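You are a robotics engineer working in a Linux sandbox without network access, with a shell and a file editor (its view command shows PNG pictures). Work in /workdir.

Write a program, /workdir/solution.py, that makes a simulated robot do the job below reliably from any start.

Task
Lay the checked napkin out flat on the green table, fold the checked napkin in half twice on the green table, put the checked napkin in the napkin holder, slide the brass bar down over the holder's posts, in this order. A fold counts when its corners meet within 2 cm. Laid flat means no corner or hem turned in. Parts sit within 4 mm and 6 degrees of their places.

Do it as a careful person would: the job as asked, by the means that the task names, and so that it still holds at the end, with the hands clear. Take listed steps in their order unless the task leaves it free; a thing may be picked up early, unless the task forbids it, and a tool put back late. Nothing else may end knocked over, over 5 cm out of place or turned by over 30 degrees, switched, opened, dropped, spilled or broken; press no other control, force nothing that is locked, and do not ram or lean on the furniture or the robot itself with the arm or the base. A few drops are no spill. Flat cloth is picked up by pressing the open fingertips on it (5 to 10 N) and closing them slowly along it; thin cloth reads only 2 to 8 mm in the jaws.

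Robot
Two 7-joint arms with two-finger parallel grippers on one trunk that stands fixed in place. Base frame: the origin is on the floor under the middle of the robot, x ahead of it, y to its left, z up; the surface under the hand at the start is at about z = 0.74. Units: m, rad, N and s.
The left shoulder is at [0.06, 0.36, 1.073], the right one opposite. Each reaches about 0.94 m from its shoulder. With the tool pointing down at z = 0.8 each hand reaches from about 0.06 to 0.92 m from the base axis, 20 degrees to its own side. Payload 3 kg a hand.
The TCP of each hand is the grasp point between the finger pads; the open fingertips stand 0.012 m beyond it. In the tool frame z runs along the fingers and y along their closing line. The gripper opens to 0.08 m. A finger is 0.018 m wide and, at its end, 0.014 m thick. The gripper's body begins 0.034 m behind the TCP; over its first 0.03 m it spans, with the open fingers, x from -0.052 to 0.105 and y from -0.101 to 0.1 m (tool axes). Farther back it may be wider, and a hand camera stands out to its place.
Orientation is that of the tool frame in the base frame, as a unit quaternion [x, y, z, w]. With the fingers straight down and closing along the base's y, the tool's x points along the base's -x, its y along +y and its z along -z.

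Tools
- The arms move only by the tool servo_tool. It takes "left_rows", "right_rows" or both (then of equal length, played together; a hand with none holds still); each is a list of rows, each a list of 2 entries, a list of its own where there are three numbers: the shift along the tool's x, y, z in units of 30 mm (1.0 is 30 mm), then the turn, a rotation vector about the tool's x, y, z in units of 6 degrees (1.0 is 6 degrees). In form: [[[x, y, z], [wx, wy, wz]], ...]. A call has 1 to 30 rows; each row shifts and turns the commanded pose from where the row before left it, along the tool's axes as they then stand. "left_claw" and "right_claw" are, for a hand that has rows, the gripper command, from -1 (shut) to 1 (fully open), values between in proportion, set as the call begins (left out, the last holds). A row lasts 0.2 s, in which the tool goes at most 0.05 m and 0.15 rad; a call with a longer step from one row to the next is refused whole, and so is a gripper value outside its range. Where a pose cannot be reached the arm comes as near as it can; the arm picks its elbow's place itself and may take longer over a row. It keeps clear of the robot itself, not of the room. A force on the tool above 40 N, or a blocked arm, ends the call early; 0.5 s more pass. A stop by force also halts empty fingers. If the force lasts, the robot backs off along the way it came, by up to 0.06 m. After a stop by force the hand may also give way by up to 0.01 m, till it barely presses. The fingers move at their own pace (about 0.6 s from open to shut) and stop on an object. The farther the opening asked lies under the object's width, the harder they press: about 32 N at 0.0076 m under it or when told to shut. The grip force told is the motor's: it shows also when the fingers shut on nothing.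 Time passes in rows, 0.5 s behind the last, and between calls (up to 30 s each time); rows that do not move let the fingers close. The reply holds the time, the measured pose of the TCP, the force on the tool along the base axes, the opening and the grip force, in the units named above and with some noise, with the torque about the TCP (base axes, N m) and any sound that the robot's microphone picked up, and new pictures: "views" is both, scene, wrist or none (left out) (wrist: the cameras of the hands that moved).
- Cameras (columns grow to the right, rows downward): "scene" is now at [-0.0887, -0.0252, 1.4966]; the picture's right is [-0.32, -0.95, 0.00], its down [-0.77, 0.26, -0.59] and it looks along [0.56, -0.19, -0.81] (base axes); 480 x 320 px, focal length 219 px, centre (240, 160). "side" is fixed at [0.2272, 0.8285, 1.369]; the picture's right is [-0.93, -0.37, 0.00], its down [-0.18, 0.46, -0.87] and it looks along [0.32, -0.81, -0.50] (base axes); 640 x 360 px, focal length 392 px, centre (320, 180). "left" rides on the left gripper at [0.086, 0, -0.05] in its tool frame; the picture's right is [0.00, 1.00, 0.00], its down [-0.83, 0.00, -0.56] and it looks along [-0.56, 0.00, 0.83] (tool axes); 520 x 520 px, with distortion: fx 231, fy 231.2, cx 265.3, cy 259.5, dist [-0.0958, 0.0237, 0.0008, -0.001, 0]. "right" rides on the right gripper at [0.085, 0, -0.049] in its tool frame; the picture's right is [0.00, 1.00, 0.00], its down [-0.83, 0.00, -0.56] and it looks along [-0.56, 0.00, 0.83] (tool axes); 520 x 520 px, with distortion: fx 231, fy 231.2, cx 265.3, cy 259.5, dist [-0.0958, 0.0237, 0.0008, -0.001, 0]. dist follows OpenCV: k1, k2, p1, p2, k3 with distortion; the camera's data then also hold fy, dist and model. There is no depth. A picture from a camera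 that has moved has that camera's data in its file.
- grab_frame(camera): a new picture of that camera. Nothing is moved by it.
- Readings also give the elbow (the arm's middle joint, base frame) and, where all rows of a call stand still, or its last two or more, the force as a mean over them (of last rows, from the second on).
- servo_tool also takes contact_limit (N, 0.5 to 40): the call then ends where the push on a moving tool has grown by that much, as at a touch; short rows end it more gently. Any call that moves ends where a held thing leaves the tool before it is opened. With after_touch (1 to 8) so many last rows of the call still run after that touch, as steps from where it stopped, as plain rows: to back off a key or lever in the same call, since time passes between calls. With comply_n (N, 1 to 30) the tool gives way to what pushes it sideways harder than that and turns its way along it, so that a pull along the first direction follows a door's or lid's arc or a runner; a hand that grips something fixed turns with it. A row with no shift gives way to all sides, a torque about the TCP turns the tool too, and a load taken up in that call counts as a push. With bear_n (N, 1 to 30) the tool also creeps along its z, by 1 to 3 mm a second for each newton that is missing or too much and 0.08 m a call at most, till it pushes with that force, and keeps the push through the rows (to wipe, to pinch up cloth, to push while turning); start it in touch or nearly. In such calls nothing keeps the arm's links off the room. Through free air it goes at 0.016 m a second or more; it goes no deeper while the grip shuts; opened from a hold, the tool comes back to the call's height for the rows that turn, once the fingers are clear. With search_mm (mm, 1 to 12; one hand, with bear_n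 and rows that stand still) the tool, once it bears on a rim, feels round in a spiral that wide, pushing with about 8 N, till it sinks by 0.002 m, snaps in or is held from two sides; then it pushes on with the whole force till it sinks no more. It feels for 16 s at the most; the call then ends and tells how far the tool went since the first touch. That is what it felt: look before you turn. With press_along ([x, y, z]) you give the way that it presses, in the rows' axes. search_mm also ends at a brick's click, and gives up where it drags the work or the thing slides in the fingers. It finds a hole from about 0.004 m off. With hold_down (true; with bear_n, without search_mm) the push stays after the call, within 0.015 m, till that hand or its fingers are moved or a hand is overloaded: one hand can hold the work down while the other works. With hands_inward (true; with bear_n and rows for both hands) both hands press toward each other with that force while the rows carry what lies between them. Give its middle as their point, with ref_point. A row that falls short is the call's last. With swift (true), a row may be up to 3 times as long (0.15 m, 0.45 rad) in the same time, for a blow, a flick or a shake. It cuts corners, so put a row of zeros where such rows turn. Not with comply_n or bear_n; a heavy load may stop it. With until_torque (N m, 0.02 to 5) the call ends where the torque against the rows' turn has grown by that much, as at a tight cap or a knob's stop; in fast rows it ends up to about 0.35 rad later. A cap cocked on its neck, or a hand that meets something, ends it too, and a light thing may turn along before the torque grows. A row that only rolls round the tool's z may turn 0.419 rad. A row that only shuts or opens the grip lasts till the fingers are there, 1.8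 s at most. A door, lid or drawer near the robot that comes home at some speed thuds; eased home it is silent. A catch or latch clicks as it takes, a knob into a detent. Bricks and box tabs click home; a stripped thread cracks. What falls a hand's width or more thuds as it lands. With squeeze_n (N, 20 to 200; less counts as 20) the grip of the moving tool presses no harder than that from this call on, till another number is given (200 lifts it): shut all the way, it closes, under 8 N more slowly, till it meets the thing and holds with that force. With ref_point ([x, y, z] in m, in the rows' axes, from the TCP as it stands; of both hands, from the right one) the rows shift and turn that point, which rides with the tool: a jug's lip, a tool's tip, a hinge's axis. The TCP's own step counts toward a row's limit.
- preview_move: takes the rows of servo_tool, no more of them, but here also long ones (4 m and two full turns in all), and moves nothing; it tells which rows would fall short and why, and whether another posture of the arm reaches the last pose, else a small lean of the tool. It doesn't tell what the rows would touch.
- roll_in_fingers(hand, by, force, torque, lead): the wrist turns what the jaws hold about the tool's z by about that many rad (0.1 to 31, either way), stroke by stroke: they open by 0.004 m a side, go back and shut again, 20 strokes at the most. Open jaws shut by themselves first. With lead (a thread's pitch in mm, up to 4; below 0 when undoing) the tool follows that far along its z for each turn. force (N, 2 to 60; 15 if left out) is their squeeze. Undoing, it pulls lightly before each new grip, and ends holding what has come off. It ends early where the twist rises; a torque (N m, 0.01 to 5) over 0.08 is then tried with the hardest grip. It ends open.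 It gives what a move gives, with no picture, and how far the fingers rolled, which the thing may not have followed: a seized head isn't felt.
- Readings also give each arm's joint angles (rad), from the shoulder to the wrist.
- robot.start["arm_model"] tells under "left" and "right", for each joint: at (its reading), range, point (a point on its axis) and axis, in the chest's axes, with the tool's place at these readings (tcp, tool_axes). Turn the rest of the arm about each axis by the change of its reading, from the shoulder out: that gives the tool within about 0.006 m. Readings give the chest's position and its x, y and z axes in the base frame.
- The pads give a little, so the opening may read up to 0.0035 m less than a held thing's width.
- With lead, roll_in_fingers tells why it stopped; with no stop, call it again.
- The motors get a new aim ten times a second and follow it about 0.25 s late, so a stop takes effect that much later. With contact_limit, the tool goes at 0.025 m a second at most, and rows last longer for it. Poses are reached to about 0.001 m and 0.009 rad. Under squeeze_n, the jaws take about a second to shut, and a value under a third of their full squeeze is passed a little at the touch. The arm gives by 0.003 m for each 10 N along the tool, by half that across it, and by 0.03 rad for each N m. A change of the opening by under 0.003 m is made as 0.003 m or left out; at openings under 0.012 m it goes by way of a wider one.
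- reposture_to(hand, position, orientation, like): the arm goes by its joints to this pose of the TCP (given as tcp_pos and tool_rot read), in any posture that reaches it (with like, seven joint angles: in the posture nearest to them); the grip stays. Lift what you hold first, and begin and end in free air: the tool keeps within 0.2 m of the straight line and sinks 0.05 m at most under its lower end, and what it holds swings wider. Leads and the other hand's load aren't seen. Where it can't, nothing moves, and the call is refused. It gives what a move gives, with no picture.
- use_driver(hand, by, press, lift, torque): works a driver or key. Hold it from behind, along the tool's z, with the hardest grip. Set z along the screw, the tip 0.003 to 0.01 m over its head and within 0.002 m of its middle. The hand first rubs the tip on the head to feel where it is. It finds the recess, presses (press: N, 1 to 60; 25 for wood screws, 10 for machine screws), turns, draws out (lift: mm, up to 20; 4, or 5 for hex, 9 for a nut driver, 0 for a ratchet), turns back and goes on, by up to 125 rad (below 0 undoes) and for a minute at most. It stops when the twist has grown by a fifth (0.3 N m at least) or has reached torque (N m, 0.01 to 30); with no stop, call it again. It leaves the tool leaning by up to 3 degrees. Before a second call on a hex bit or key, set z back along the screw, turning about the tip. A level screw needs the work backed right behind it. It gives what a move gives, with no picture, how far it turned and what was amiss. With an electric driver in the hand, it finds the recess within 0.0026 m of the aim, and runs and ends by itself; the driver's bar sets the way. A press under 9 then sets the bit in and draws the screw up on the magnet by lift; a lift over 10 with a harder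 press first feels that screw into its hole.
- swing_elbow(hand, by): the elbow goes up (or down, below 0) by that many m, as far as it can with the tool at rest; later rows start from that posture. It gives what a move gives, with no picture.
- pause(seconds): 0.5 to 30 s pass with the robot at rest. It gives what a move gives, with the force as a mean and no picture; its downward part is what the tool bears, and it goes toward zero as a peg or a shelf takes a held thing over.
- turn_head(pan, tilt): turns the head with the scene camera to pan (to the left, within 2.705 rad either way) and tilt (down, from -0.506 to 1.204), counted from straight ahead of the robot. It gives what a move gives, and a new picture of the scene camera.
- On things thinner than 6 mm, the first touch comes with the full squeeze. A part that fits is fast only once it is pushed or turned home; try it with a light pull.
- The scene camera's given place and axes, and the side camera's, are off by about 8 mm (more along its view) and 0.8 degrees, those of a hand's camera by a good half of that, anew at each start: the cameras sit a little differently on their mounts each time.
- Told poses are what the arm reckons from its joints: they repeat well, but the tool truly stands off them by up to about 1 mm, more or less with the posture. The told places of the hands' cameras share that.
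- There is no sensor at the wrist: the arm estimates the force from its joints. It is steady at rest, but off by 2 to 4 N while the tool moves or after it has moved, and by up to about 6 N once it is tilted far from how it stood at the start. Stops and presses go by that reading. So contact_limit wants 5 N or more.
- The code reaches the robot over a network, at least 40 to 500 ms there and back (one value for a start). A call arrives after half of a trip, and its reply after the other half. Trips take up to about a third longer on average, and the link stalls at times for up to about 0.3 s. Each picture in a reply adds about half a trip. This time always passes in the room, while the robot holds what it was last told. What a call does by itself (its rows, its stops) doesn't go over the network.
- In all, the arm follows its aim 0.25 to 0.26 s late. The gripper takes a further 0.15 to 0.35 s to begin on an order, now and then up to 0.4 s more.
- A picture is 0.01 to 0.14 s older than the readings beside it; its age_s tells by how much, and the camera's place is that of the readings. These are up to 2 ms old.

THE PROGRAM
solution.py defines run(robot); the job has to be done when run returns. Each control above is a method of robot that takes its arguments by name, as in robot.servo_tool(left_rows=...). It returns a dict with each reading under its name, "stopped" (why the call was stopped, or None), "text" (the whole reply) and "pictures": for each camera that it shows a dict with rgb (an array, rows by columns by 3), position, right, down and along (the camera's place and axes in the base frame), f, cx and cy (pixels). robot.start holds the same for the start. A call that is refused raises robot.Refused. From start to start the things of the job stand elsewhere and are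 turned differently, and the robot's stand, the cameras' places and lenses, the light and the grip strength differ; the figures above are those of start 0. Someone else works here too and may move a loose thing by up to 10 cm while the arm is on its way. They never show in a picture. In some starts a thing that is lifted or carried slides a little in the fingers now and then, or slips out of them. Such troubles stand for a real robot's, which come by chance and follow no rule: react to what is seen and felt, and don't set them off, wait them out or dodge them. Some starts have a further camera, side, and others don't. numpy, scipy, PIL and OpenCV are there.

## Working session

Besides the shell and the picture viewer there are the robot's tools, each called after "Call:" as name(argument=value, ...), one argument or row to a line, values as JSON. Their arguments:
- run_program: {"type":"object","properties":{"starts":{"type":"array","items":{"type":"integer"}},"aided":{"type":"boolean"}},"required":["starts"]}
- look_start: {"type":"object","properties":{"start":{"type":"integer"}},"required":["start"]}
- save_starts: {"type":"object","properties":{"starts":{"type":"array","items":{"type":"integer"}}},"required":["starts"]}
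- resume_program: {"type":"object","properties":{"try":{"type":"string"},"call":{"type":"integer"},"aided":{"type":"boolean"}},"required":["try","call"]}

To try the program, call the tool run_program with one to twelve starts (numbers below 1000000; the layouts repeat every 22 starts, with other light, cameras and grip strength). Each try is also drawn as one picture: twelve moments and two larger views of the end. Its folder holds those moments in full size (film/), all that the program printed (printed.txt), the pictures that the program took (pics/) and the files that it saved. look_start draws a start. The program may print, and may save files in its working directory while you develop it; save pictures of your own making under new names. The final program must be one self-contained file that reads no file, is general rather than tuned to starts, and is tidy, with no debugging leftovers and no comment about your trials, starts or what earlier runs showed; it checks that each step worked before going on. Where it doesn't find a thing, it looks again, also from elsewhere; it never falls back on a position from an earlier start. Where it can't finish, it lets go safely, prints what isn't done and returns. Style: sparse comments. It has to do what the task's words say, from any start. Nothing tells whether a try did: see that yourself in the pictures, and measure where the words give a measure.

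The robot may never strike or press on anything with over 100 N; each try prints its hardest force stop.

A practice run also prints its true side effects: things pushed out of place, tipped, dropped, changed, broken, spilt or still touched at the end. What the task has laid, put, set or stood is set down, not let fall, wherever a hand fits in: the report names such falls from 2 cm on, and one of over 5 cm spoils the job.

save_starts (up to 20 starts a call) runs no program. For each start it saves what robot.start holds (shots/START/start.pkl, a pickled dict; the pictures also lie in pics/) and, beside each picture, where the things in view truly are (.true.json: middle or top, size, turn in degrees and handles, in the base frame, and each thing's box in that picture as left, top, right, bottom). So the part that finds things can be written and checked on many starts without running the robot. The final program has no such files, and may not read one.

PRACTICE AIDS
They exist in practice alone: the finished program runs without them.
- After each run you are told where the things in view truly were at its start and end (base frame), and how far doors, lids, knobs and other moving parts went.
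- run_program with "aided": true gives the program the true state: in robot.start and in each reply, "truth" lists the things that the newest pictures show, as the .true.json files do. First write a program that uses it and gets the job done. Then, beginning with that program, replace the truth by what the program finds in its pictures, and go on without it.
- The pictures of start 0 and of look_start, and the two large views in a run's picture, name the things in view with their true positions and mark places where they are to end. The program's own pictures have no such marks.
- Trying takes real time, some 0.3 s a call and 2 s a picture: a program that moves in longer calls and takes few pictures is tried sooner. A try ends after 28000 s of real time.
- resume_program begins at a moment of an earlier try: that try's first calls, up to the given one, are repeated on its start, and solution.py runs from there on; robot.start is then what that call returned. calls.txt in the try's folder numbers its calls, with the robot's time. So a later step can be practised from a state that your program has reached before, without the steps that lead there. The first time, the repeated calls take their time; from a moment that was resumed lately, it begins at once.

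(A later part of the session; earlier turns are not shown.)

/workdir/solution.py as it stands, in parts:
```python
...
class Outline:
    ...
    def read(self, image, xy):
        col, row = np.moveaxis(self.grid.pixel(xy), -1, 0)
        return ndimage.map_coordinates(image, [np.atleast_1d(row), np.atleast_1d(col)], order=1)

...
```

```bash
cd /workdir && python3 - <<'E'
import re,difflib
a=open('runs/020_start0/solution.py').read().splitlines()
b=open('runs/021_start0/solution.py').read().splitlines() if __import__('os').path.exists('runs/021_start0/solution.py') else open('solution.py').read().splitlines()
print('\n'.join(l for l in difflib.unified_diff(a,b,lineterm='',n=1)))
E
ls runs | tr '\n' ' '; cat seq.py sheet.py mo.py
```

```text
--- 
+++ 
@@ -482,3 +482,5 @@
             top = self.table_z + height
-            ways[hand] = [(xyz(here, max(here[2], top)), None), (xyz(p, max(p[2], top)), rot), (p, rot)]
+            out = here[:2] - SHOULDER[hand]
+            ways[hand] = [(xyz(SHOULDER[hand] + unit(out) * max(norm(out), 0.34), max(here[2], top)), None),
+                          (xyz(p, max(p[2], top)), rot), (p, rot)]
         return ways
@@ -486,5 +488,2 @@
     def travel(self, goals, **args):
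-        if len(goals) == 2 and not self.bot.can(self.arcs(goals)):
-            return all(self.bot.can(self.arcs({hand: goals[hand]})) and self.travel({hand: goals[hand]}, **{k: v for k, v in args.items() if k.startswith(hand)})
-                       for hand in ("right", "left"))
         return self.bot.move(self.arcs(goals), **args)
@@ -564,2 +563,12 @@
 
+    def over(self, grips, height):
+        return {hand: (tip_at(xy, self.table_z + height, rot), rot) for hand, (xy, rot) in grips.items()}
+
+    def reachable(self, grips):
+        """Tells whether the arms can take these grips without meeting each other."""
+        if not all(grips.values()):
+            return False
+        arcs = self.arcs(self.over(grips, 0.06))
+        return self.bot.can({hand: arcs[hand] + [pose] for hand, pose in self.over(grips, 0.006).items()})
+
     def touch(self, grips, opening, press):
@@ -567,10 +576,6 @@
         bot = self.bot
-        ways = {}
-        for hand, (xy, rot) in grips.items():
-            low = tip_at(xy, self.table_z + 0.06, rot)
-            ways[hand] = (low, rot)
-        if not self.travel(ways, **claws(grips, opening)):
+        if not self.travel(self.over(grips, 0.06), **claws(grips, opening)):
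             return False
-        bot.move({hand: (tip_at(xy, self.table_z + 0.006, rot), rot) for hand, (xy, rot) in grips.items()}, step=0.015)
-        bot.move({hand: (tip_at(xy, self.table_z + 0.001, rot), rot) for hand, (xy, rot) in grips.items()}, step=0.002)
+        bot.move(self.over(grips, 0.006), step=0.015)
+        bot.move(self.over(grips, 0.001), step=0.002)
         for _ in range(8):
@@ -627,3 +632,3 @@
     def trail(self, shape, tips):
-        """Lifts the napkin by one tip and lays it down with its lowest corner trailing toward the left hand."""
+        """Lifts the napkin by one tip and lays it down trailing, with that tip where the left hand reaches it."""
         bot = self.bot
@@ -637,13 +642,12 @@
         draw(shape, tips, 'trail', [grip[0]])
-        way = towards(-65)
-        tail = self.holder + [-0.08, -0.225]
         if not self.pinch({"right": grip}):
             return
-        rot = tool(25)
-        bot.move({"right": [(bot.pos("right") + 0.2 * UP, None), (xyz(tail - 0.12 * way, self.table_z + 0.47), rot)]})
-        bot.move({"right": [(xyz(tail + s * way, self.table_z + z), rot)
-                            for s, z in ((0.01, 0.37), (0.26, 0.09), (0.35, 0.03), (0.39, 0.017))]}, step=0.035); st(bot, 'trail')
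+        way, end = towards(-65), self.holder + [-0.01, -0.225]
+        stations = [xyz(end + s * way, self.table_z + z) for s, z in ((0.46, 0.46), (0.38, 0.37), (0.13, 0.09), (0.04, 0.03), (0, 0.017))]
+        poses = [(p, stance("right", p, 115)) for p in stations]
+        bot.move({"right": [(bot.pos("right") + 0.2 * UP, None), poses[0]]})
+        bot.move({"right": poses[1:]}, step=0.035); st(bot, 'trail')
         self.released, self.trailing = [(bot.pos("right")[:2], tip["score"])], None
-        self.let_go(["right"], away=way)
-        self.last_seen = tail + 0.2 * way
+        self.let_go(["right"])
+        self.last_seen = end + 0.17 * way
 
@@ -657,11 +661,13 @@
                 odds -= (1.5 if shape.area > 0.6 * SIDE ** 2 else 0.5) * (inward @ self.trailing)
-            neat = (shape.area > 0.62 * SIDE ** 2 and abs(norm(b["at"] - a["at"]) - SIDE) < 0.035 and odds > 0
+            neat = (shape.area > 0.55 * SIDE ** 2 and abs(norm(b["at"] - a["at"]) - SIDE) < 0.03 and odds > 0.5
                     and inward @ towards(self.angle) > 0.5)
-            ends = [(tip["at"] + 0.024 * sense * along + (0.064 if neat else 0.04) * inward, tip["score"]) for tip, sense in ((a, 1), (b, -1))]
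-            ends, scores = zip(*sorted(ends, key=lambda end: -end[0] @ towards(self.angle + 80)))
-            body = np.sign(cross(ends[1] - ends[0], inward))
-            grips = self.double_grip(shape, ends)
+            for inset in (0.07,) if neat else (0.04, 0.055, 0.07):
+                ends = [(tip["at"] + 0.024 * sense * along + inset * inward, tip["score"]) for tip, sense in ((a, 1), (b, -1))]
+                ends, scores = zip(*sorted(ends, key=lambda end: -end[0] @ towards(self.angle + 80)))
+                grips = self.double_grip(shape, ends)
+                if all(grips.values()) or shape.area < 0.55 * SIDE ** 2:
+                    break
             odds -= 1.5 * sum(self.doubt(grip[0]) for grip in grips.values() if grip)
-            found.append(dict(odds=odds, neat=neat, ends=ends, scores=scores, body=body, grips=grips, ready=all(grips.values())))
-        return sorted(found, key=lambda pair: -pair["odds"] - 1.2 * pair["ready"])
+            found.append(dict(odds=odds, neat=neat, ends=ends, scores=scores, grips=grips, body=np.sign(cross(ends[1] - ends[0], inward))))
+        return sorted(found, key=lambda pair: -pair["odds"] - 1.2 * all(pair["grips"].values()))
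 
@@ -675,3 +681,4 @@
                     grips[hand] = self.grip(hand, shape.bite(end, yaw + 90) if shape else end, yaw, other)
-        if not -135 < chord < -20 or (all(grips.values()) and norm(grips["left"][0] - grips["right"][0]) < 0.17):
+        if (not -135 < chord < -20 or norm(ends[1] - SHOULDER["right"]) < 0.38
+                or (all(grips.values()) and norm(grips["left"][0] - grips["right"][0]) < 0.17)):
             return dict.fromkeys(HANDS)
@@ -679,4 +686,4 @@
 
-    def carry(self, stations, **args):
-        """Moves what both hands hold through stations: the left fingertips' place and height, and the heading to the right ones."""
+    def abreast(self, stations):
+        """Ways for both hands through stations: the left fingertips' place and height, and the heading to the right ones."""
         bot = self.bot
@@ -691,3 +698,6 @@
                 ways[hand].append((tip_at(xy, self.table_z + z, rot), rot))
-        return bot.move(ways, **args)
+        return ways
+
+    def carry(self, stations, **args):
+        return self.bot.move(self.abreast(stations), **args)
 
@@ -711,7 +721,15 @@
         u, w, across = towards(self.angle), towards(self.angle - 90), self.angle - 90
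-        start = self.near + 0.024 * w
-        self.raise_taut(0.28 if pair["neat"] else 0.34, 0.32 if pair["neat"] else 0.41)
+        self.raise_taut(0.3 if pair["neat"] else 0.35, 0.32 if pair["neat"] else 0.41)
         if pair["neat"]:
-            self.carry([(start + 0.4 * u, 0.265, across)]); st(bot, 'hang')
-            self.carry([(start + s * u, z, across) for s, z in ((0.36, 0.22), (0.22, 0.075), (0.165, 0.052), (0.175, 0.027), (0.205, 0.002))], step=0.02); st(bot, 'laid')
+            way = ((0.41, 0.29), (0.36, 0.235), (0.29, 0.195), (0.18, 0.08), (0.13, 0.06), (0.14, 0.03), (0.175, 0.002))
+        elif pair["body"] > 0:
+            way = ((0.39, 0.34), (0.32, 0.27), (0.25, 0.225), (0.11, 0.07), (0.07, 0.025), (0.04, 0.005))
+        else:
+            way = ((-0.02, 0.35), (0.06, 0.28), (0.15, 0.23), (0.26, 0.07), (0.285, 0.025), (0.3, 0.005))
+        stations = [(self.near + 0.024 * w + s * u, z, across) for s, z in way]
+        while not bot.can(self.abreast(stations[:1])) and norm(stations[0][0] - stations[1][0]) > 0.025:
+            stations[0] = (stations[0][0] + 0.02 * unit(stations[1][0] - stations[0][0]),) + stations[0][1:]
+        self.carry(stations[:1], step=0.035); st(bot, 'hang')
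+        self.carry(stations[1:], step=0.025); st(bot, 'laid')
+        if pair["neat"]:
             self.smooth_out(-u)
@@ -719,7 +737,2 @@
         else:
-            stations = (((0.37, 0.33), (0.31, 0.27), (0.12, 0.07), (0.07, 0.025), (0.04, 0.005)) if pair["body"] > 0 else
-                        ((0.03, 0.33), (0.04, 0.28), (0.21, 0.07), (0.26, 0.025), (0.29, 0.005)))
-            stations = [(start + s * u, z, across) for s, z in stations]
-            self.carry(stations[:1]); st(bot, 'hang')
-            self.carry(stations[1:], step=0.03); st(bot, 'laid')
             self.released = [(bot.pos(hand)[:2], score) for hand, score in zip(HANDS, pair["scores"])]
@@ -730,28 +743,53 @@
     def smooth_out(self, way):
-        """Lets go of the pleats with the fingertips pressed on the hem, and draws the hem on so that they open."""
+        """Presses the held hem on the table, draws the slack out behind it and opens the pleats."""
         bot = self.bot
         way = xyz(way, 0)
-        bot.still(HANDS, 3, bear_n=6); snap(bot, HANDS, 't2')
-        bot.move({hand: (bot.pos(hand) + 0.07 * way, None) for hand in HANDS}, step=0.0125, bear_n=6); snap(bot, HANDS, 't3')
-        bot.move({hand: (bot.pos(hand) + 0.03 * way, None) for hand in HANDS}, step=0.008, bear_n=6, **claws(HANDS, 0.06)); snap(bot, HANDS, 't4')
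-        tilt = Rot.from_rotvec(np.radians(5) * np.cross(UP, way))
-        bot.move({hand: [(bot.pos(hand) + s * way + 0.0032 * UP, tilt * bot.rot(hand)) for s in (0.005, 0.05)] for hand in HANDS},
-                 step=0.01, bear_n=6); st(bot, 'smooth')
-        self.let_go(HANDS, 0.06)
-
-    def stretch(self, shape):
-        """Presses on opposite corners and draws them apart, along both diagonals."""
-        bot = self.bot
-        u, w = towards(self.angle), towards(self.angle - 90)
+        bot.still(HANDS, 3, bear_n=7); snap(bot, HANDS, 't2')
+        bot.move({hand: (bot.pos(hand) + 0.06 * way, None) for hand in HANDS}, step=0.0125, bear_n=7)
+        bot.move({hand: (bot.pos(hand) + 0.025 * way, None) for hand in HANDS}, step=0.007, bear_n=7, **claws(HANDS, 0.05)); st(bot, 'smooth')
+        self.let_go(HANDS, 0.05)
+
+    def press_grips(self, places):
+        """Poses in which both hands can press on these places at once."""
+        options = {}
+        for hand, other in (HANDS, HANDS[::-1]):
+            xy = places[hand]
+            toward = heading(xy - SHOULDER[hand]) if hand == "left" else heading(places[other] - xy)
+            grips = (self.grip(hand, xy, comfortable(hand, xy, toward + turn), places[other]) for turn in (0, 180, 30, -30, 210, 150))
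+            options[hand] = [grip for grip in grips if grip][:2]
+        for left in options["left"]:
+            for right in options["right"]:
+                if self.reachable({"left": left, "right": right}):
+                    return {"left": left, "right": right}
+        return None
+
+    def corners(self, shape):
+        """The outline's near left, near right, far right and far left corner."""
         box = shape.box()
-        for way in (w + u, w - u):
-            first = np.argmin(box @ way)
-            along = unit(box[first - 2] - box[first])
-            ends = [shape.inside(box[first], along, 0.016), shape.inside(box[first - 2], -along, 0.016)]
-            grips = self.double_grip(None, ends)
-            log('   stretch', ends, [bool(g) for g in grips.values()])
-            if all(grips.values()):
-                lack = np.clip(SIDE * 2 ** 0.5 - 0.045 - norm(ends[1] - ends[0]), 0, 0.07)
-                self.stroke(grips, {"left": -along * (lack / 2 + 0.006), "right": along * (lack / 2 + 0.006)}, opening=0.004)
-        self.part()
+        first = np.argmin(box @ towards(self.angle - 45))
+        return np.array([shape.line[np.argmax(shape.line @ (box[i] - box[i - 2]))] for i in np.arange(first, first + 4) % 4])
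+
+    def tug(self, shape, tried):
+        """Holds the napkin down and draws the near corner that falls short most to where the far hem says it belongs."""
+        corners = self.corners(shape)
+        along = unit(corners[2] - corners[3])
+        down = towards(heading(along) - 90)
+        middle = (corners[2] + corners[3]) / 2
+        shifts = [middle + SIDE * (down + side * along / 2) - corner for side, corner in zip((-1, 1), corners)]
+        outs = [unit(down + side * along) for side in (-1, 1)]
+        for i in sorted((0, 1), key=lambda i: -(shifts[i] @ outs[i]) / (1 + 2 * tried.count(i))):
+            hand, other = HANDS[i], HANDS[1 - i]
+            if shifts[i] @ outs[i] < 0.006 or tried.count(i) > 1:
+                continue
+            tried.append(i)
+            at = shape.inside(corners[i], -outs[i], 0.011)
+            for reach, turn in ((0.36, 15), (0.36, 0), (0.3, 15), (0.3, 0), (0.3, -15), (0.24, 0), (0.24, -20)):
+                anchor = at + reach * towards(heading(-outs[i]) + turn * (1 - 2 * i))
+                grips = shape.read(shape.depth, anchor)[0] > 0.015 and self.press_grips({hand: at, other: anchor})
+                if grips:
+                    log('   tug', hand, at, anchor, shifts[i]); draw(shape, [], 'tug' + hand[0], [at, anchor, at + shifts[i]])
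+                    self.stroke(grips, {hand: shifts[i] + 0.005 * outs[i], other: (0, 0)}, opening=0.004, press=7)
+                    self.part()
+                    return True
+        return False
 
@@ -766,3 +804,3 @@
                     follower = goal + norm(other - xy) * towards(heading(other - xy) + heading(goal - axle) - out)
-                    if not (goal[1] < self.holder[1] - 0.23 and goal[0] > self.front + 0.08 and -120 < heading(follower - goal) < -35
+                    if not (goal[1] < self.holder[1] - 0.22 and norm(goal - SHOULDER["right"]) > 0.33 and -120 < heading(follower - goal) < -35
                             and reach_lean("left", xyz(goal + [0.015, -0.015], self.table_z + 0.012)) == 0
@@ -790,10 +828,10 @@
     def is_flat(self, shape):
-        box = shape.box()
-        sides = np.linalg.norm(box[:2] - box[1:3], axis=1)
-        blunt = -shape.read(shape.depth, box)
-        log('flat?', sides, blunt, '%.3f' % (shape.area / sides.prod()))
-        return abs(sides - SIDE).max() < 0.016 and blunt.max() < 0.018 and shape.area > 0.94 * sides.prod()
+        corners = self.corners(shape)
+        sides = np.linalg.norm(corners - np.roll(corners, 1, 0), axis=1)
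+        diagonals = np.linalg.norm(corners[:2] - corners[2:], axis=1)
+        log('flat?', sides, diagonals, shape.area / SIDE ** 2)
+        return sides.min() > SIDE - 0.014 and diagonals.min() > 1.414 * SIDE - 0.022 and shape.area > 0.96 * SIDE ** 2
 
     def flatten(self, tries=14):
-        stale, last = 0, None
+        stale, tugged = 0, None
         for attempt in range(tries + 1):
@@ -808,10 +846,6 @@
                 draw(shape, tips, 'end')
-                return shape if share > 0.88 else None
-            SNAP[1] = share > 0.62
-            if last == "neat" and share > 0.8:
-                draw(shape, tips, 'stretch')
-                self.stretch(shape)
-                last = "stretch"
+                return shape if share > 0.9 else None
+            if tugged is not None and share > 0.6 and self.tug(shape, tugged):
                 continue
-            last = None
+            tugged = None
             least = (-3.5, -2.5, -1.5, 0, 0.5)[min(stale, 4)] if share < 0.55 else -3 if stale < 8 else 1
@@ -821,8 +855,8 @@
                     continue
-                if pair["ready"]:
+                SNAP[1] = pair['neat']
+                if self.reachable(pair["grips"]):
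                     draw(shape, tips, ('neat' if pair['neat'] else 'near' if pair['body'] > 0 else 'far') + '%.1f' % pair['odds'], [g[0] for g in pair['grips'].values()])
-                    SNAP[1] = pair['neat']
                     self.spread(pair)
-                    last = "neat" if pair["neat"] else None
-                elif pair["odds"] < -0.5 or not self.fetch(shape, pair):
+                    tugged = [] if pair["neat"] else None
+                elif pair["odds"] < -1 or not self.fetch(shape, pair):
                     continue
@@ -833,2 +867,3 @@
             else:
+                SNAP[1] = False
                 self.trail(shape, tips)
@@ -891,3 +926,3 @@
     j.calibrate(j.overhead(j.last_seen,.58))
-    sh=j.flatten(11); SNAP[1]=True
+    sh=j.flatten(15); SNAP[1]=True
     if sh and j.fold_once(sh):
003_start0 004_start0 004_start1 004_start2 004_start3 005_start14 005_start18 005_start2 005_start3 005_start5 005_start7 006_start18 006_start2 006_start3 006_start5 007_start14 007_start18 007_start2 007_start3 007_start5 007_start9 008_start14 008_start18 008_start2 008_start3 008_start5 008_start9 009_start14 010_start0 010_start1 010_start11 010_start14 010_start16 010_start18 010_start2 010_start20 010_start3 010_start5 010_start7 010_start9 011_start0 011_start14 011_start16 011_start18 011_start2 011_start20 011_start3 011_start5 011_start7 011_start9 012_start18 013_start20 014_start18 015_start18 016_start0 016_start1 016_start11 016_start14 016_start16 016_start18 016_start2 016_start20 016_start3 016_start5 016_start7 016_start9 017_start18 018_start20 019_start18 020_start0 020_start1 020_start11 020_start14 020_start16 020_start18 020_start2 020_start20 020_start3 020_start5 020_start7 020_start9 021_start0 021_start1 021_start11 021_start14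 021_start16 021_start18 021_start2 021_start20 021_start3 021_start5 021_start7 021_start9 import sys,glob,re,os
for d in sorted(glob.glob('/workdir/runs/'+sys.argv[1]+'*'),key=lambda d:int(d.split('start')[-1])):
    L=open(d+'/log.txt').read(); op=re.findall(r'K call (\d+) real (\d+) .*\]\] ([\d.]+) top',L)
    acts=[re.sub(r'[-\d.]+$','',os.path.basename(f)[4:-4]) for f in sorted(glob.glob(d+'/d[0-9]*.png'))]
    print(d.split('/')[-1][9:].ljust(3),' '.join('%s>%s'%(o[2][1:] if float(o[2])<1 else '1.',a[:5]) for o,a in zip(op,acts+['']*9)),'|real',op[-1][1],'prev',L.count('PREVIEW'),'!!',len(re.findall('!!(?!.*by as much)',L)),'TB' if 'Traceback' in open(d+'/printed.txt').read() else '')
import sys,glob,cv2,numpy as np
# sheet.py prefix size [maxcols] [skip]
pre,size=sys.argv[1],int(sys.argv[2]); mc=int(sys.argv[3]) if len(sys.argv)>3 else 8; skip=int(sys.argv[4]) if len(sys.argv)>4 else 0
rows=[]
for d in sorted(glob.glob('/workdir/runs/'+pre+'*')):
    fs=sorted(glob.glob(d+'/d[0-9]*.png'))[skip:]
    for k in range(0,max(len(fs),1),mc):
        row=np.zeros((size,size*mc,3),np.uint8)
        for i,f in enumerate(fs[k:k+mc]):
            im=cv2.imread(f); s=size/max(im.shape[:2]); im=cv2.resize(im,None,fx=s,fy=s,interpolation=cv2.INTER_AREA)[:size,:size]
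            cv2.putText(im,d.split('start')[-1]+':'+f.split('/')[-1][1:-4],(2,12),0,.42,(0,255,255),1); row[:im.shape[0],i*size:i*size+im.shape[1]]=im
        rows.append(row)
cv2.imwrite('/workdir/v/a.png',np.vstack(rows))
import sys,cv2,numpy as np
# mo.py out cols size files...
out,cols,size=sys.argv[1],int(sys.argv[2]),int(sys.argv[3])
ims=[]
for f in sys.argv[4:]:
    im=cv2.imread(f)
    s=size/max(im.shape[:2]); im=cv2.resize(im,None,fx=s,fy=s,interpolation=cv2.INTER_AREA if s<1 else cv2.INTER_CUBIC)
    cv2.putText(im,f.split('/')[-1][:-4],(4,16),0,0.5,(0,255,255),1)
    ims.append(im)
H=max(i.shape[0] for i in ims);W=max(i.shape[1] for i in ims)
ims=[cv2.copyMakeBorder(i,0,H-i.shape[0],0,W-i.shape[1],cv2.BORDER_CONSTANT) for i in ims]
while len(ims)%cols: ims.append(ims[0]*0)
cv2.imwrite(out,np.vstack([np.hstack(ims[r:r+cols]) for r in range(0,len(ims),cols)]))
```

```bash
cd /workdir && python3 seq.py 020; python3 seq.py 021; python3 sheet.py 020 150 12; cp v/a.png v/s020.png; python3 mo.py v/b.png 2 640 start0/pics/000_scene.png start0/pics/000_side.png
```

```text
0   .22>trail .32>trail .42>far .6>near .75>far .82>neat .88>stret .9>neat .85>stret .92>far .8>neat .81>end |real 966 prev 0 !! 0 
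1   .25>trail .3>trail .36>trail .44>trail .37>trail .41>trail .43>trail .33>trail .36>far .47>trail .41>trail .32>end |real 956 prev 0 !! 0 
2   .26>trail .38>near .54>far .54>fetch .54>far .77>neat .81>stret .98>neat .74>near .64>far .78>neat .78>end |real 918 prev 2 !! 0 
3   .29>trail .37>near .38>far .57>near .85>near .67>far .77>neat .66>fetch .63>far .74>neat .86>stret .86>end |real 978 prev 0 !! 0 
5   .27>trail .39>trail .38>trail .43>fetch .51>near .65>far .68>near .67>near .64>near .56>near .48>trail .53>end |real 971 prev 0 !! 7 
7   .29>trail .33>near .55>far .71>near .75>far .75>neat .78>stret .7>far .8>neat .76>far .78>neat .6>end |real 976 prev 0 !! 0 
9   .21>trail .3>trail .25>trail .39>trail .34>trail .36>trail .56>trail .53>trail .53>trail .42>far .47>trail .46>end |real 982 prev 0 !! 0 
11  .27>trail .29>trail .39>near .46>far .46>trail .34>far .34>far .34>trail .37>far .51>trail .41>trail .41>end |real 763 prev 6 !! 0 
14  .29>trail .31>trail .43>near .39>far .31>trail .34>near .39>far .66>near .7>far .75>neat .63>near .67>end |real 1104 prev 0 !! 0 
16  .22>trail .34>trail .51>far .56>fetch .66>neat .89>stret .89>neat .77>far .7>neat .77>near .77>far .73>end |real 981 prev 2 !! 7 
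18  .27>trail .36>near .47>fetch .49>far .71>neat .78>stret .78>neat .81>stret .79>neat .74>stret .74>far .79>end |real 813 prev 2 !! 1 
20  .23>trail .52>trail .38>fetch .44>near .67>far .79>neat .79>stret .98>near .84>near .77>near .65>far .74>end |real 965 prev 0 !! 0 
0   .22>trail .22>trail .23>trail .28>trail .42>near .39>trail .35>far .3>trail .28>far .28>near .46>fetch .45>trail .35>trail .39>far .46>trail .23>end |real 1484 prev 0 !! 2 
1   .25>trail .38>near .45>far .3>trail .32>near .31>far .44>fetch .58>near .38>trail .32>far .34>trail .34>far .27>trail .29>trail .28>far .22>end |real 1415 prev 0 !! 3 
2   .26>trail .29>trail .41>far .39>fetch .41>far .42>trail .32>far .33>near .55>far .67>fetch .67>near .67>far .62>neat .67>tugr .84>tugl .9>end .46>fold .23>fold .25>in |real 1609 prev 0 !! 0 
3   .29>trail .34>near .39>trail .22>trail .27>trail .31>far .45>fetch .44>near .36>trail .34>fetch .34>far .28>near .42>far .42>trail .33>far .27>end |real 1456 prev 0 !! 2 
5   .27>trail .34>trail .41>far .33>trail .28>far .35>near .51>far .59>near .84>far .67>neat .55>far .78>neat .74>tugl .8>tugr .83>tugl .83>end |real 1355 prev 11 !! 4 
7   .29>trail .33>near .53>fetch .53>far .49>far .51>trail .37>far .39>fetch .52>near .72>near .62>near .53>far .73>near .81>far .56>trail .34>end |real 1190 prev 0 !! 0 
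9   .21>trail .32>trail .29>near .38>far .24>trail .24>trail .31>near .41>far .5>near .68>far .57>far .51>trail .26>far .28>trail .34>fetch .35>end |real 1376 prev 0 !! 1 
11  .27>trail .29>trail .32>trail .34>near .34>trail .37>trail .32>far .46>trail .32>trail .46>far .47>far .42>trail .47>near .53>trail .33>near .35>end |real 1400 prev 2 !! 1 
14  .29>trail .3>trail .29>far .37>near .59>far .28>trail .25>trail .36>trail .33>far .27>far .28>far .26>trail .32>near .46>fetch .44>far .58>end |real 1519 prev 0 !! 1 
16  .22>trail .29>far .29>trail .33>trail .34>near .37>fetch .42>near .34>fetch .36>trail .28>far .35>trail .47>near .55>far .56>far .49>near .83>end |real 1477 prev 0 !! 1 
18  .27>trail .29>near .51>far .64>near .74>far .6>neat .6>tugr .72>tugl .72>tugl .78>tugr .79>neat .72>tugl .85>tugr .91>near .89>near .69>end |real 1120 prev 24 !! 3 
20  .23>trail .39>far .38>fetch .48>near .73>fetch .67>far .58>neat .53>far .78>neat .69>tugl .86>tugr .96>end .5>fold .23>fold .22>in |real 1295 prev 0 !! 1 
```

View /workdir/v/s020.png

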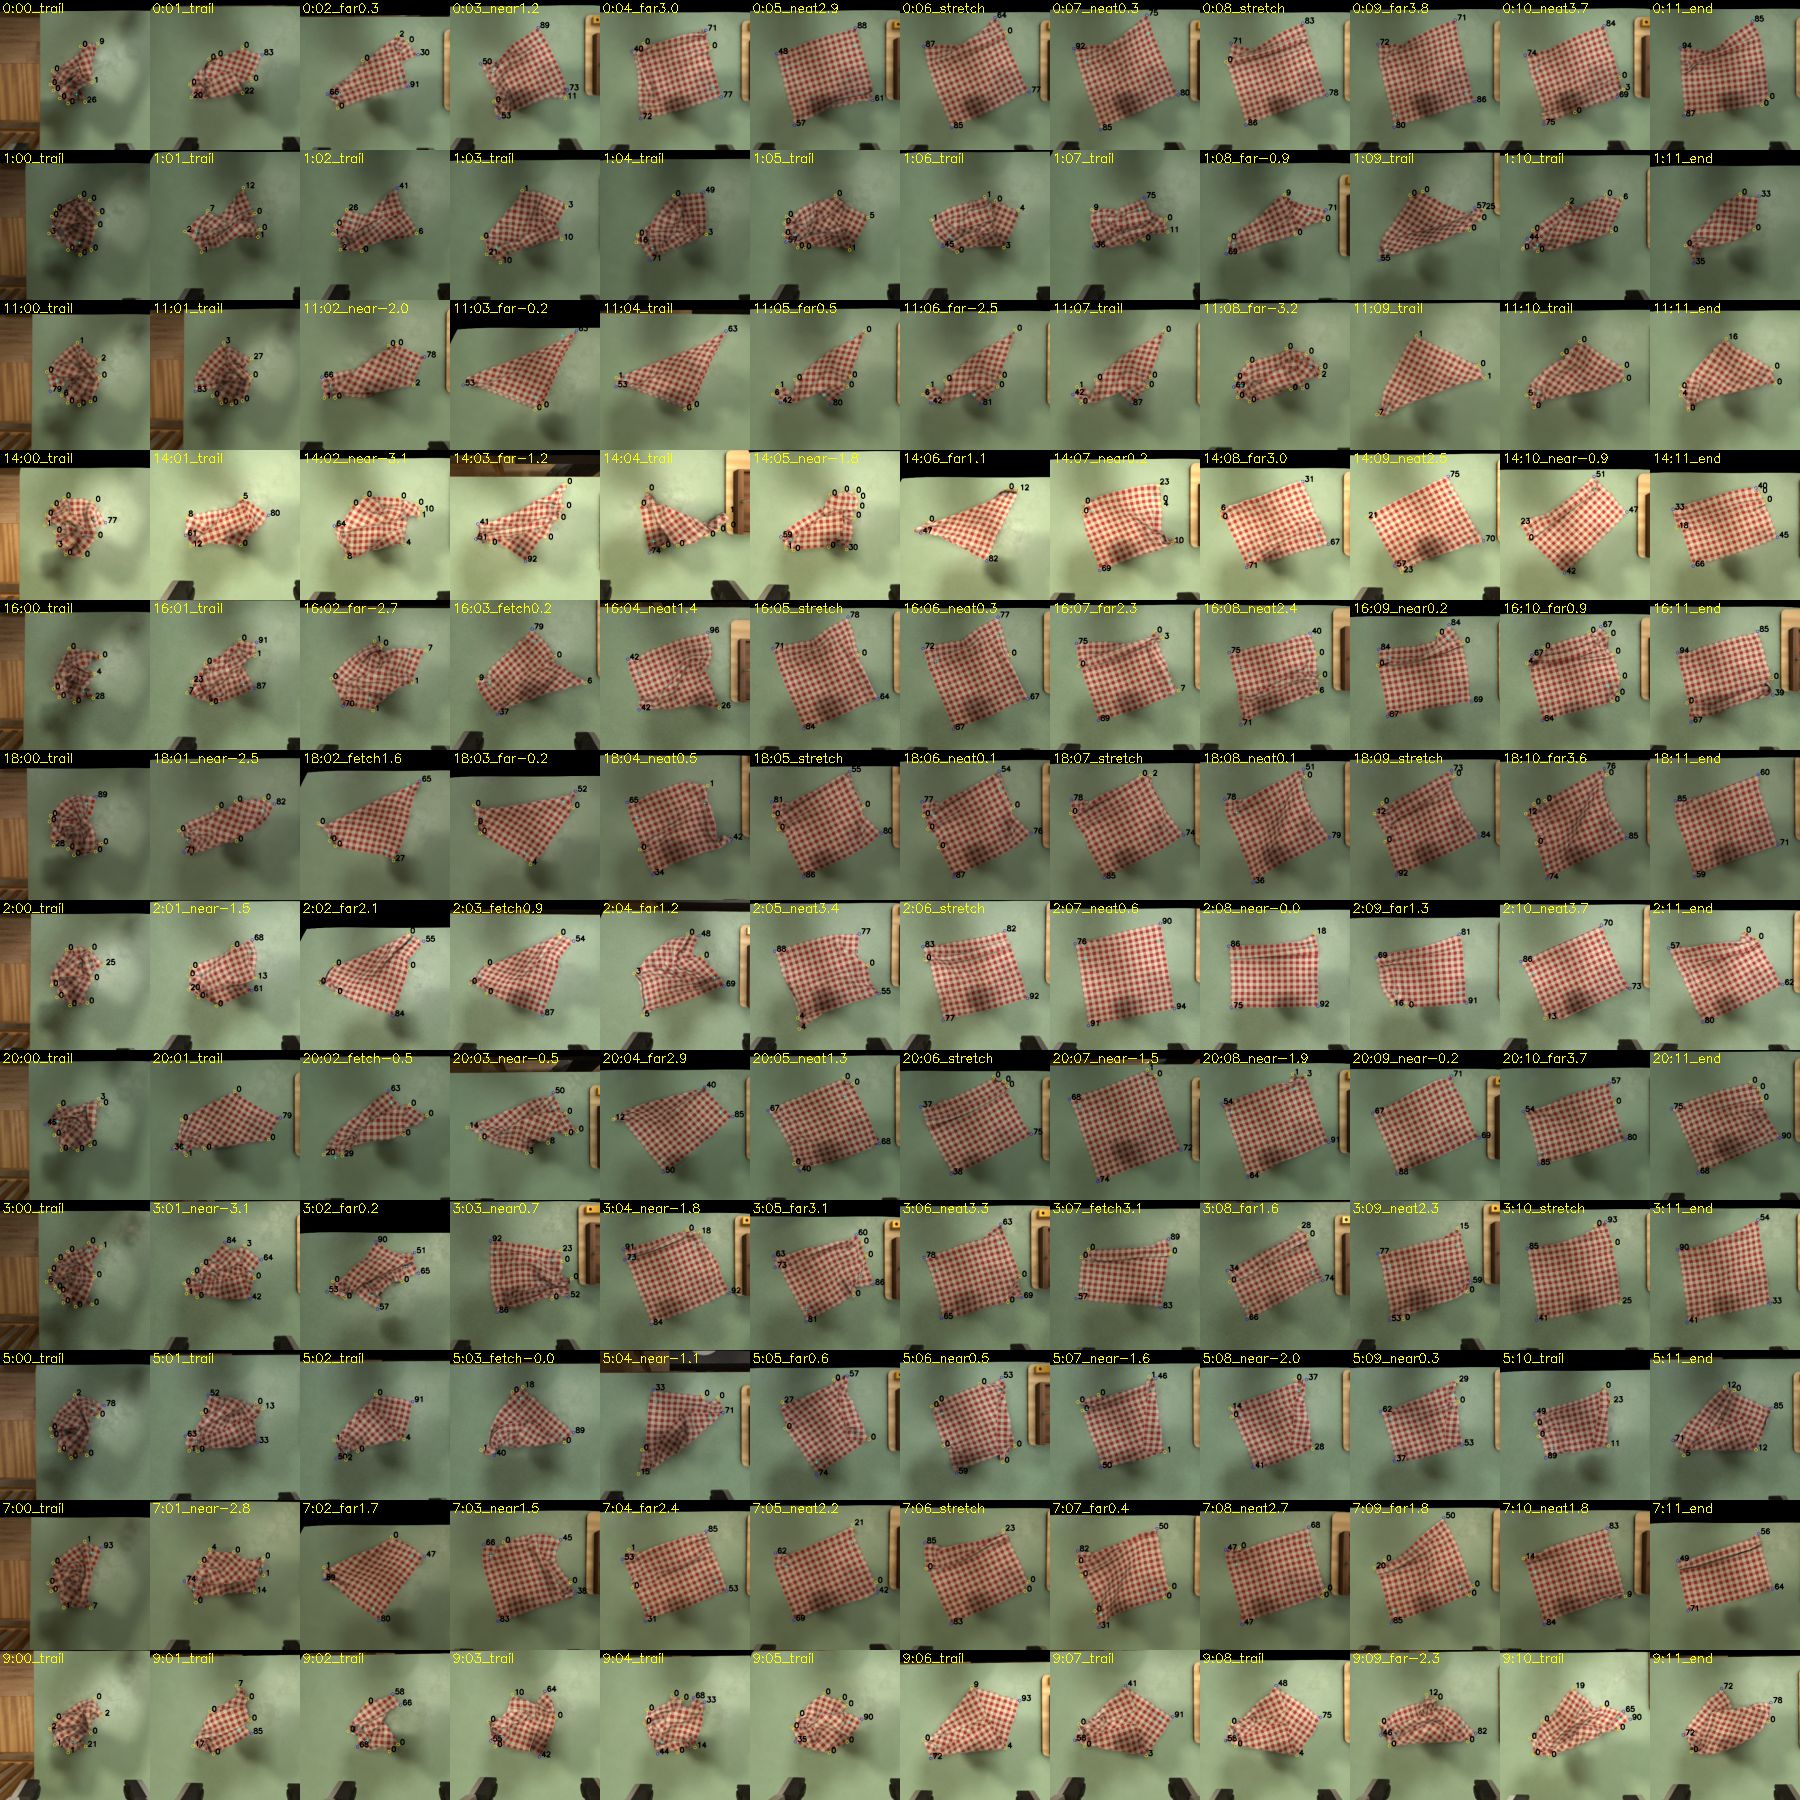

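View /workdir/v/b.png

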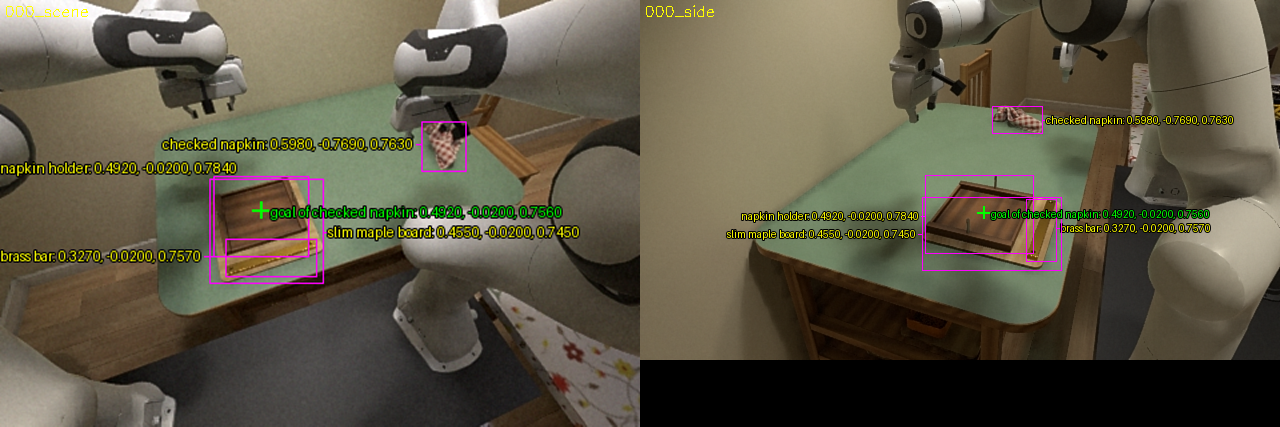

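```bash
cd /workdir && for f in e7 e8 e9 e10 e11; do echo "## $f"; cat src/$f.py; done; for r in 012_start18 013_start20 014_start18 015_start18 017_start18 018_start20 019_start18; do echo "== $r"; sed -n '/^def run/,$p' runs/$r/solution.py | head -30; ls runs/$r | wc -l; done
```

```text
## e7
def setup(robot):
    j=Job(robot); j.find_layout(); return j,j.bot
def run(robot):
    j,b=setup(robot); H=['right']
    sh=j.survey()
    d=sh.depth*(sh.grid.xy[...,1]>-0.5); c=sh.grid.xy.reshape(-1,2)[d.argmax()]; c[1]+=0.03
    log('at',c)
    rot=tool(40)
    j.travel({'right':(xyz(c,.78),rot)},**claws(H,.04))
    for mode,z,op,sq in [('pos',.7515,.04,40),('pos',.7515,.04,200),('pos',.753,.04,200),('pos',.750,.04,200),('pos',.7515,.025,200),('pos',.7515,.015,200),('pos',.7515,.06,200),
                         ('bear',.756,.04,200),('bear',.754,.04,40),('pos',.754,.04,200),('pos',.7515,.04,20)]:
        log('--',mode,z,op,sq)
        b.move({'right':(xyz(c,.765),rot)},squeeze_n=200,**claws(H,op))
        b.still(H,2); f0=b.force('right')[2]
        b.move({'right':(xyz(c,z),rot)},step=.004)
        k={}
        if mode=='bear': k=dict(bear_n=7); b.still(H,3,**k)
        def s(t): log('  ',t,'t%.1f'%b.s['t'],'z%.4f'%b.pos('right')[2],'F',b.force('right'),'f0',f0,'gap',b.gap('right'),b.s['right_grip_force'])
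        s('press')
        b.still(H,1,squeeze_n=sq,**k,**claws(H,0)); s('shut')
        b.move({'right':(xyz(c,.79),rot)},step=.01); s('lift'); snap(b,H,'lift')
        b.move({'right':(xyz(c,.757),rot)},step=.01)
        b.still(H,1,squeeze_n=200,**claws(H,op+.005))
        b.move({'right':(xyz(c,.78),rot)},step=.01); snap(b,H,'free')
## e8
def run(robot):
    j=Job(robot); j.holder=np.array([.442,-.07]); b=j.bot
    b.view('scene'); j.find_layout(); j.park_left()
    j.calibrate(j.overhead(j.last_seen,.58))
    u=towards(20)
    for sg,d in ((1,.08),(-1,.08)):
        sh=j.survey(); draw(sh,sh.tips(),'pre'); j.is_flat(sh,sh.tips())
        box=sh.box(); mids=(box+np.roll(box,1,0))/2; m=mids[np.argmax(mids@u*sg)]; out=unit(m-box.mean(0))
        xy=m-.03*out
        j.stroke({'right':j.grip('right',xy,either_way('right',xy,heading(out)+90))},{'right':d*out})
    sh=j.survey(); draw(sh,sh.tips(),'flat'); j.is_flat(sh,sh.tips())
    if j.fold_once(sh):
        sh=j.survey(); draw(sh,sh.tips(),'fold1')
        if j.fold_again(sh):
            sh=j.survey(); draw(sh,sh.tips(),'fold2')
## e9
def run(robot):
    j=setup(robot)
    sh,c,a,L=strip(j)
    j.fold_again(sh)
    sh,c,_,L=strip(j)
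    j.stow(sh,a)
    v=j.look(j.holder,.3,yaw=0); corners(j.bot)
    sh=Outline(v,j.holder,.76); draw(sh,[],'in')
    j.touch({'right':j.grip('right',np.array([.36,-.5]),-60)},.06,8)
    j.bot.still(['right'],1,bear_n=8,right_claw=-1); st(j.bot,'shut')
    j.let_go(['right'])
## e10
def hem_grips(j,sh,near,inset,side=.024):
    box=sh.box(); u=towards(j.angle); w=towards(j.angle-90)
    order=np.argsort(box@u); a,b=box[order[:2] if near else order[2:]]
    if a@w>b@w: a,b=b,a
    along=unit(b-a); body=1 if near else -1; inward=towards(heading(along)+90)*body
    ends=[a+side*along+inset*inward,b-side*along+inset*inward]
    return j.double_grip(sh,ends,body),body
def lay(j,sh,near,variant):
    b=j.bot; log('=== LAY',near,variant)
    inset={'tent':.06,'simple':.045,'tent2':.075}[variant]
    grips,body=hem_grips(j,sh,near,inset)
    if not all(grips.values()):
        log('no grips',grips); return sh
    if not j.pinch(grips): return j.survey()
    u,w,across=towards(j.angle),towards(j.angle-90),j.angle-90
    j.raise_taut(.28,.32); snap(b,['right'],'hang')
    end=j.near+.024*w+(inset if body>0 else SIDE-inset)*u; body=body*u
    j.carry([(end+.28*body,.27,across)])
    if variant=='simple':
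        j.carry([(end+s*body,z,across) for s,z in ((.23,.22),(.09,.075),(.03,.02),(0,.003))],step=.02)
        j.let_go(HANDS,.07,away=-body)
    else:
        k=inset-.06
        j.carry([(end+s*body,z,across) for s,z in ((0.23, 0.22), (0.09, 0.075+k), (0.03, 0.048+k))],step=.02); snap(b,HANDS,'t1')
        j.carry([(end+s*body,z,across) for s,z in ((0.04, 0.024+k), (0.07+k, 0.002))],step=.02); snap(b,HANDS,'t2')
        b.still(HANDS,3,bear_n=6)
        b.move({hand:(b.pos(hand)-xyz((.04+k)*body,0),None) for hand in HANDS},step=.01,bear_n=6); snap(b,HANDS,'t3')
        b.move({hand:(b.pos(hand)-xyz(.035*body,0),None) for hand in HANDS},step=.008,bear_n=6,**claws(HANDS,.066)); st(b,'smooth')
        j.let_go(HANDS,.066)
    j.last_seen=j.near+SIDE/2*(u+w)
    sh=j.survey(); j.is_flat(sh); draw(sh,sh.tips(),variant); return sh
def run(robot):
    j=setup(robot); sh=j.survey(); j.is_flat(sh); draw(sh,sh.tips(),'begin')
    u,w=towards(j.angle),towards(j.angle-90)
    far=hem_grips(j,sh,False,.06)[0]
    near=not all(far.values())
    for k in range(3):
        sh=lay(j,sh,near,'tent' if k<2 else 'tent2'); near=not near
## e11
def long_rows(b,hand,poses):
    p,r=b.pos(hand),b.rot(hand); rows=[]
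    for q,s in poses:
        rows.append([(r.inv().apply(q-p)/.03).tolist(),((r.inv()*s).as_rotvec()/np.radians(6)).tolist()]); p,r=q,s
    return rows
def run(robot):
    j=Job(robot); b=j.bot; j.find_layout(); j.park_left()
    L=np.array([.42,-.3]); 
    j.travel({'left':(xyz(L+[0,.05],.9),tool(-70)),'right':(xyz(L+[.1,-.35],.9),tool(110))})
    st(b,'base'); first=0
    for L in ([.33,-.3],[.45,-.3],[.55,-.26]):
      L=np.array(L)
      for lean in (0,15):
        out=[]
        for h in (-150,-130,-110,-90,-70,-55,-40,-25):
            best=None
            for sep in (.36,.30,.26,.23,.20,.17,.14):
                R=L+sep*towards(h)
                if R[0]<.25: continue
                ways={}
                for hand,p,yaw,s in (('left',L,h,1),('right',R,h+180,-1)):
                    y=comfortable(hand,p,yaw)
                    if abs(wrap(y-yaw))>5: y=comfortable(hand,p,yaw+180)
                    rl=reach_lean(hand,xyz(p,.752)) or 0
                    rot=tool(y,s*towards(h)*max(lean,rl if s>0 else 0))
                    y0=wrist_yaw(hand,b.pos(hand),yaw_lean(b.rot(hand))[0]); y1=wrist_yaw(hand,p,y)
                    ways[hand+'_rows']=long_rows(b,hand,[((b.pos(hand)+xyz(p,.9))/2,tool((y0+y1)/2)),(xyz(p,.87),rot),(xyz(p,.76),rot)])
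                try: r=robot.preview_move(**ways)
                except robot.Refused as e: log('ref',e); continue
                if first<1 or ('short' in r['text'] and first<5): log(list(r.keys()),r['text']); first+=1
                log('P',L,lean,h,sep,r['text'][:230].replace('\n',' / '))
== 012_start18
def run(robot):
    j=Job(robot); j.holder=np.array([.442,-.07]); b=j.bot
    b.view('scene'); j.find_layout(); j.park_left()
    j.calibrate(j.overhead(j.last_seen,.58))
    u=towards(20)
    for sg,d in ((1,.08),(-1,.08)):
        sh=j.survey(); draw(sh,sh.tips(),'pre'); j.is_flat(sh,sh.tips())
        box=sh.box(); mids=(box+np.roll(box,1,0))/2; m=mids[np.argmax(mids@u*sg)]; out=unit(m-box.mean(0))
        xy=m-.03*out
        j.stroke({'right':j.grip('right',xy,either_way('right',xy,heading(out)+90))},{'right':d*out})
    sh=j.survey(); draw(sh,sh.tips(),'flat'); j.is_flat(sh,sh.tips())
    if j.fold_once(sh):
        sh=j.survey(); draw(sh,sh.tips(),'fold1')
        if j.fold_again(sh):
            sh=j.survey(); draw(sh,sh.tips(),'fold2')
23
== 013_start20
def run(robot):
    j=Job(robot); j.holder=np.array([.442,-.07]); b=j.bot
    b.view('scene'); j.find_layout(); j.park_left()
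    j.calibrate(j.overhead(j.last_seen,.58))
    u=towards(20)
    for sg,d in ((1,.08),(-1,.08)):
        sh=j.survey(); draw(sh,sh.tips(),'pre'); j.is_flat(sh,sh.tips())
        box=sh.box(); mids=(box+np.roll(box,1,0))/2; m=mids[np.argmax(mids@u*sg)]; out=unit(m-box.mean(0))
        xy=m-.03*out
        j.stroke({'right':j.grip('right',xy,either_way('right',xy,heading(out)+90))},{'right':d*out})
    sh=j.survey(); draw(sh,sh.tips(),'flat'); j.is_flat(sh,sh.tips())
    if j.fold_once(sh):
        sh=j.survey(); draw(sh,sh.tips(),'fold1')
        if j.fold_again(sh):
            sh=j.survey(); draw(sh,sh.tips(),'fold2')
23
== 014_start18
def run(robot):
    j=setup(robot)
    sh,c,a,L=strip(j)
    bench(j,edge(sh,c,a)-.024*a,heading(a),.06,8,follow=1,tilt=2,tag='edgeF')
    bench(j,edge(sh,c,-a)+.024*a,heading(-a),.06,8,tag='edge')
    sh,c,a,L=strip(j)
    bench(j,c,heading(a),.07,20,tag='hard')
    strip(j)
23
== 015_start18
def run(robot):
    j=setup(robot)
    sh,c,a,L=strip(j)
    j.fold_again(sh)
    sh,c,_,L=strip(j)
    j.stow(sh,a)
    v=j.look(j.holder,.3,yaw=0); corners(j.bot)
    sh=Outline(v,j.holder,.76); draw(sh,[],'in')
    j.touch({'right':j.grip('right',np.array([.36,-.5]),-60)},.06,8)
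    j.bot.still(['right'],1,bear_n=8,right_claw=-1); st(j.bot,'shut')
    j.let_go(['right'])
22
== 017_start18
def run(robot):
    j=setup(robot); sh=j.survey(); j.is_flat(sh); draw(sh,sh.tips(),'begin')
    u,w=towards(j.angle),towards(j.angle-90)
    far=hem_grips(j,sh,False,.06)[0]
    near=not all(far.values())
    for k in range(3):
        sh=lay(j,sh,near,'tent' if k<2 else 'tent2'); near=not near
50
== 018_start20
def run(robot):
    j=setup(robot); sh=j.survey(); j.is_flat(sh); draw(sh,sh.tips(),'begin')
    u,w=towards(j.angle),towards(j.angle-90)
    far=hem_grips(j,sh,False,.06)[0]
    near=not all(far.values())
    for k in range(3):
        sh=lay(j,sh,near,'tent' if k<2 else 'tent2'); near=not near
50
== 019_start18
def run(robot):
    j=Job(robot); b=j.bot; j.find_layout(); j.park_left()
    L=np.array([.42,-.3]); 
    j.travel({'left':(xyz(L+[0,.05],.9),tool(-70)),'right':(xyz(L+[.1,-.35],.9),tool(110))})
    st(b,'base'); first=0
    for L in ([.33,-.3],[.45,-.3],[.55,-.26]):
      L=np.array(L)
      for lean in (0,15):
        out=[]
        for h in (-150,-130,-110,-90,-70,-55,-40,-25):
            best=None
            for sep in (.36,.30,.26,.23,.20,.17,.14):
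                R=L+sep*towards(h)
                if R[0]<.25: continue
                ways={}
                for hand,p,yaw,s in (('left',L,h,1),('right',R,h+180,-1)):
                    y=comfortable(hand,p,yaw)
                    if abs(wrap(y-yaw))>5: y=comfortable(hand,p,yaw+180)
                    rl=reach_lean(hand,xyz(p,.752)) or 0
                    rot=tool(y,s*towards(h)*max(lean,rl if s>0 else 0))
                    y0=wrist_yaw(hand,b.pos(hand),yaw_lean(b.rot(hand))[0]); y1=wrist_yaw(hand,p,y)
                    ways[hand+'_rows']=long_rows(b,hand,[((b.pos(hand)+xyz(p,.9))/2,tool((y0+y1)/2)),(xyz(p,.87),rot),(xyz(p,.76),rot)])
                try: r=robot.preview_move(**ways)
                except robot.Refused as e: log('ref',e); continue
                if first<1 or ('short' in r['text'] and first<5): log(list(r.keys()),r['text']); first+=1
                log('P',L,lean,h,sep,r['text'][:230].replace('\n',' / '))
7
```

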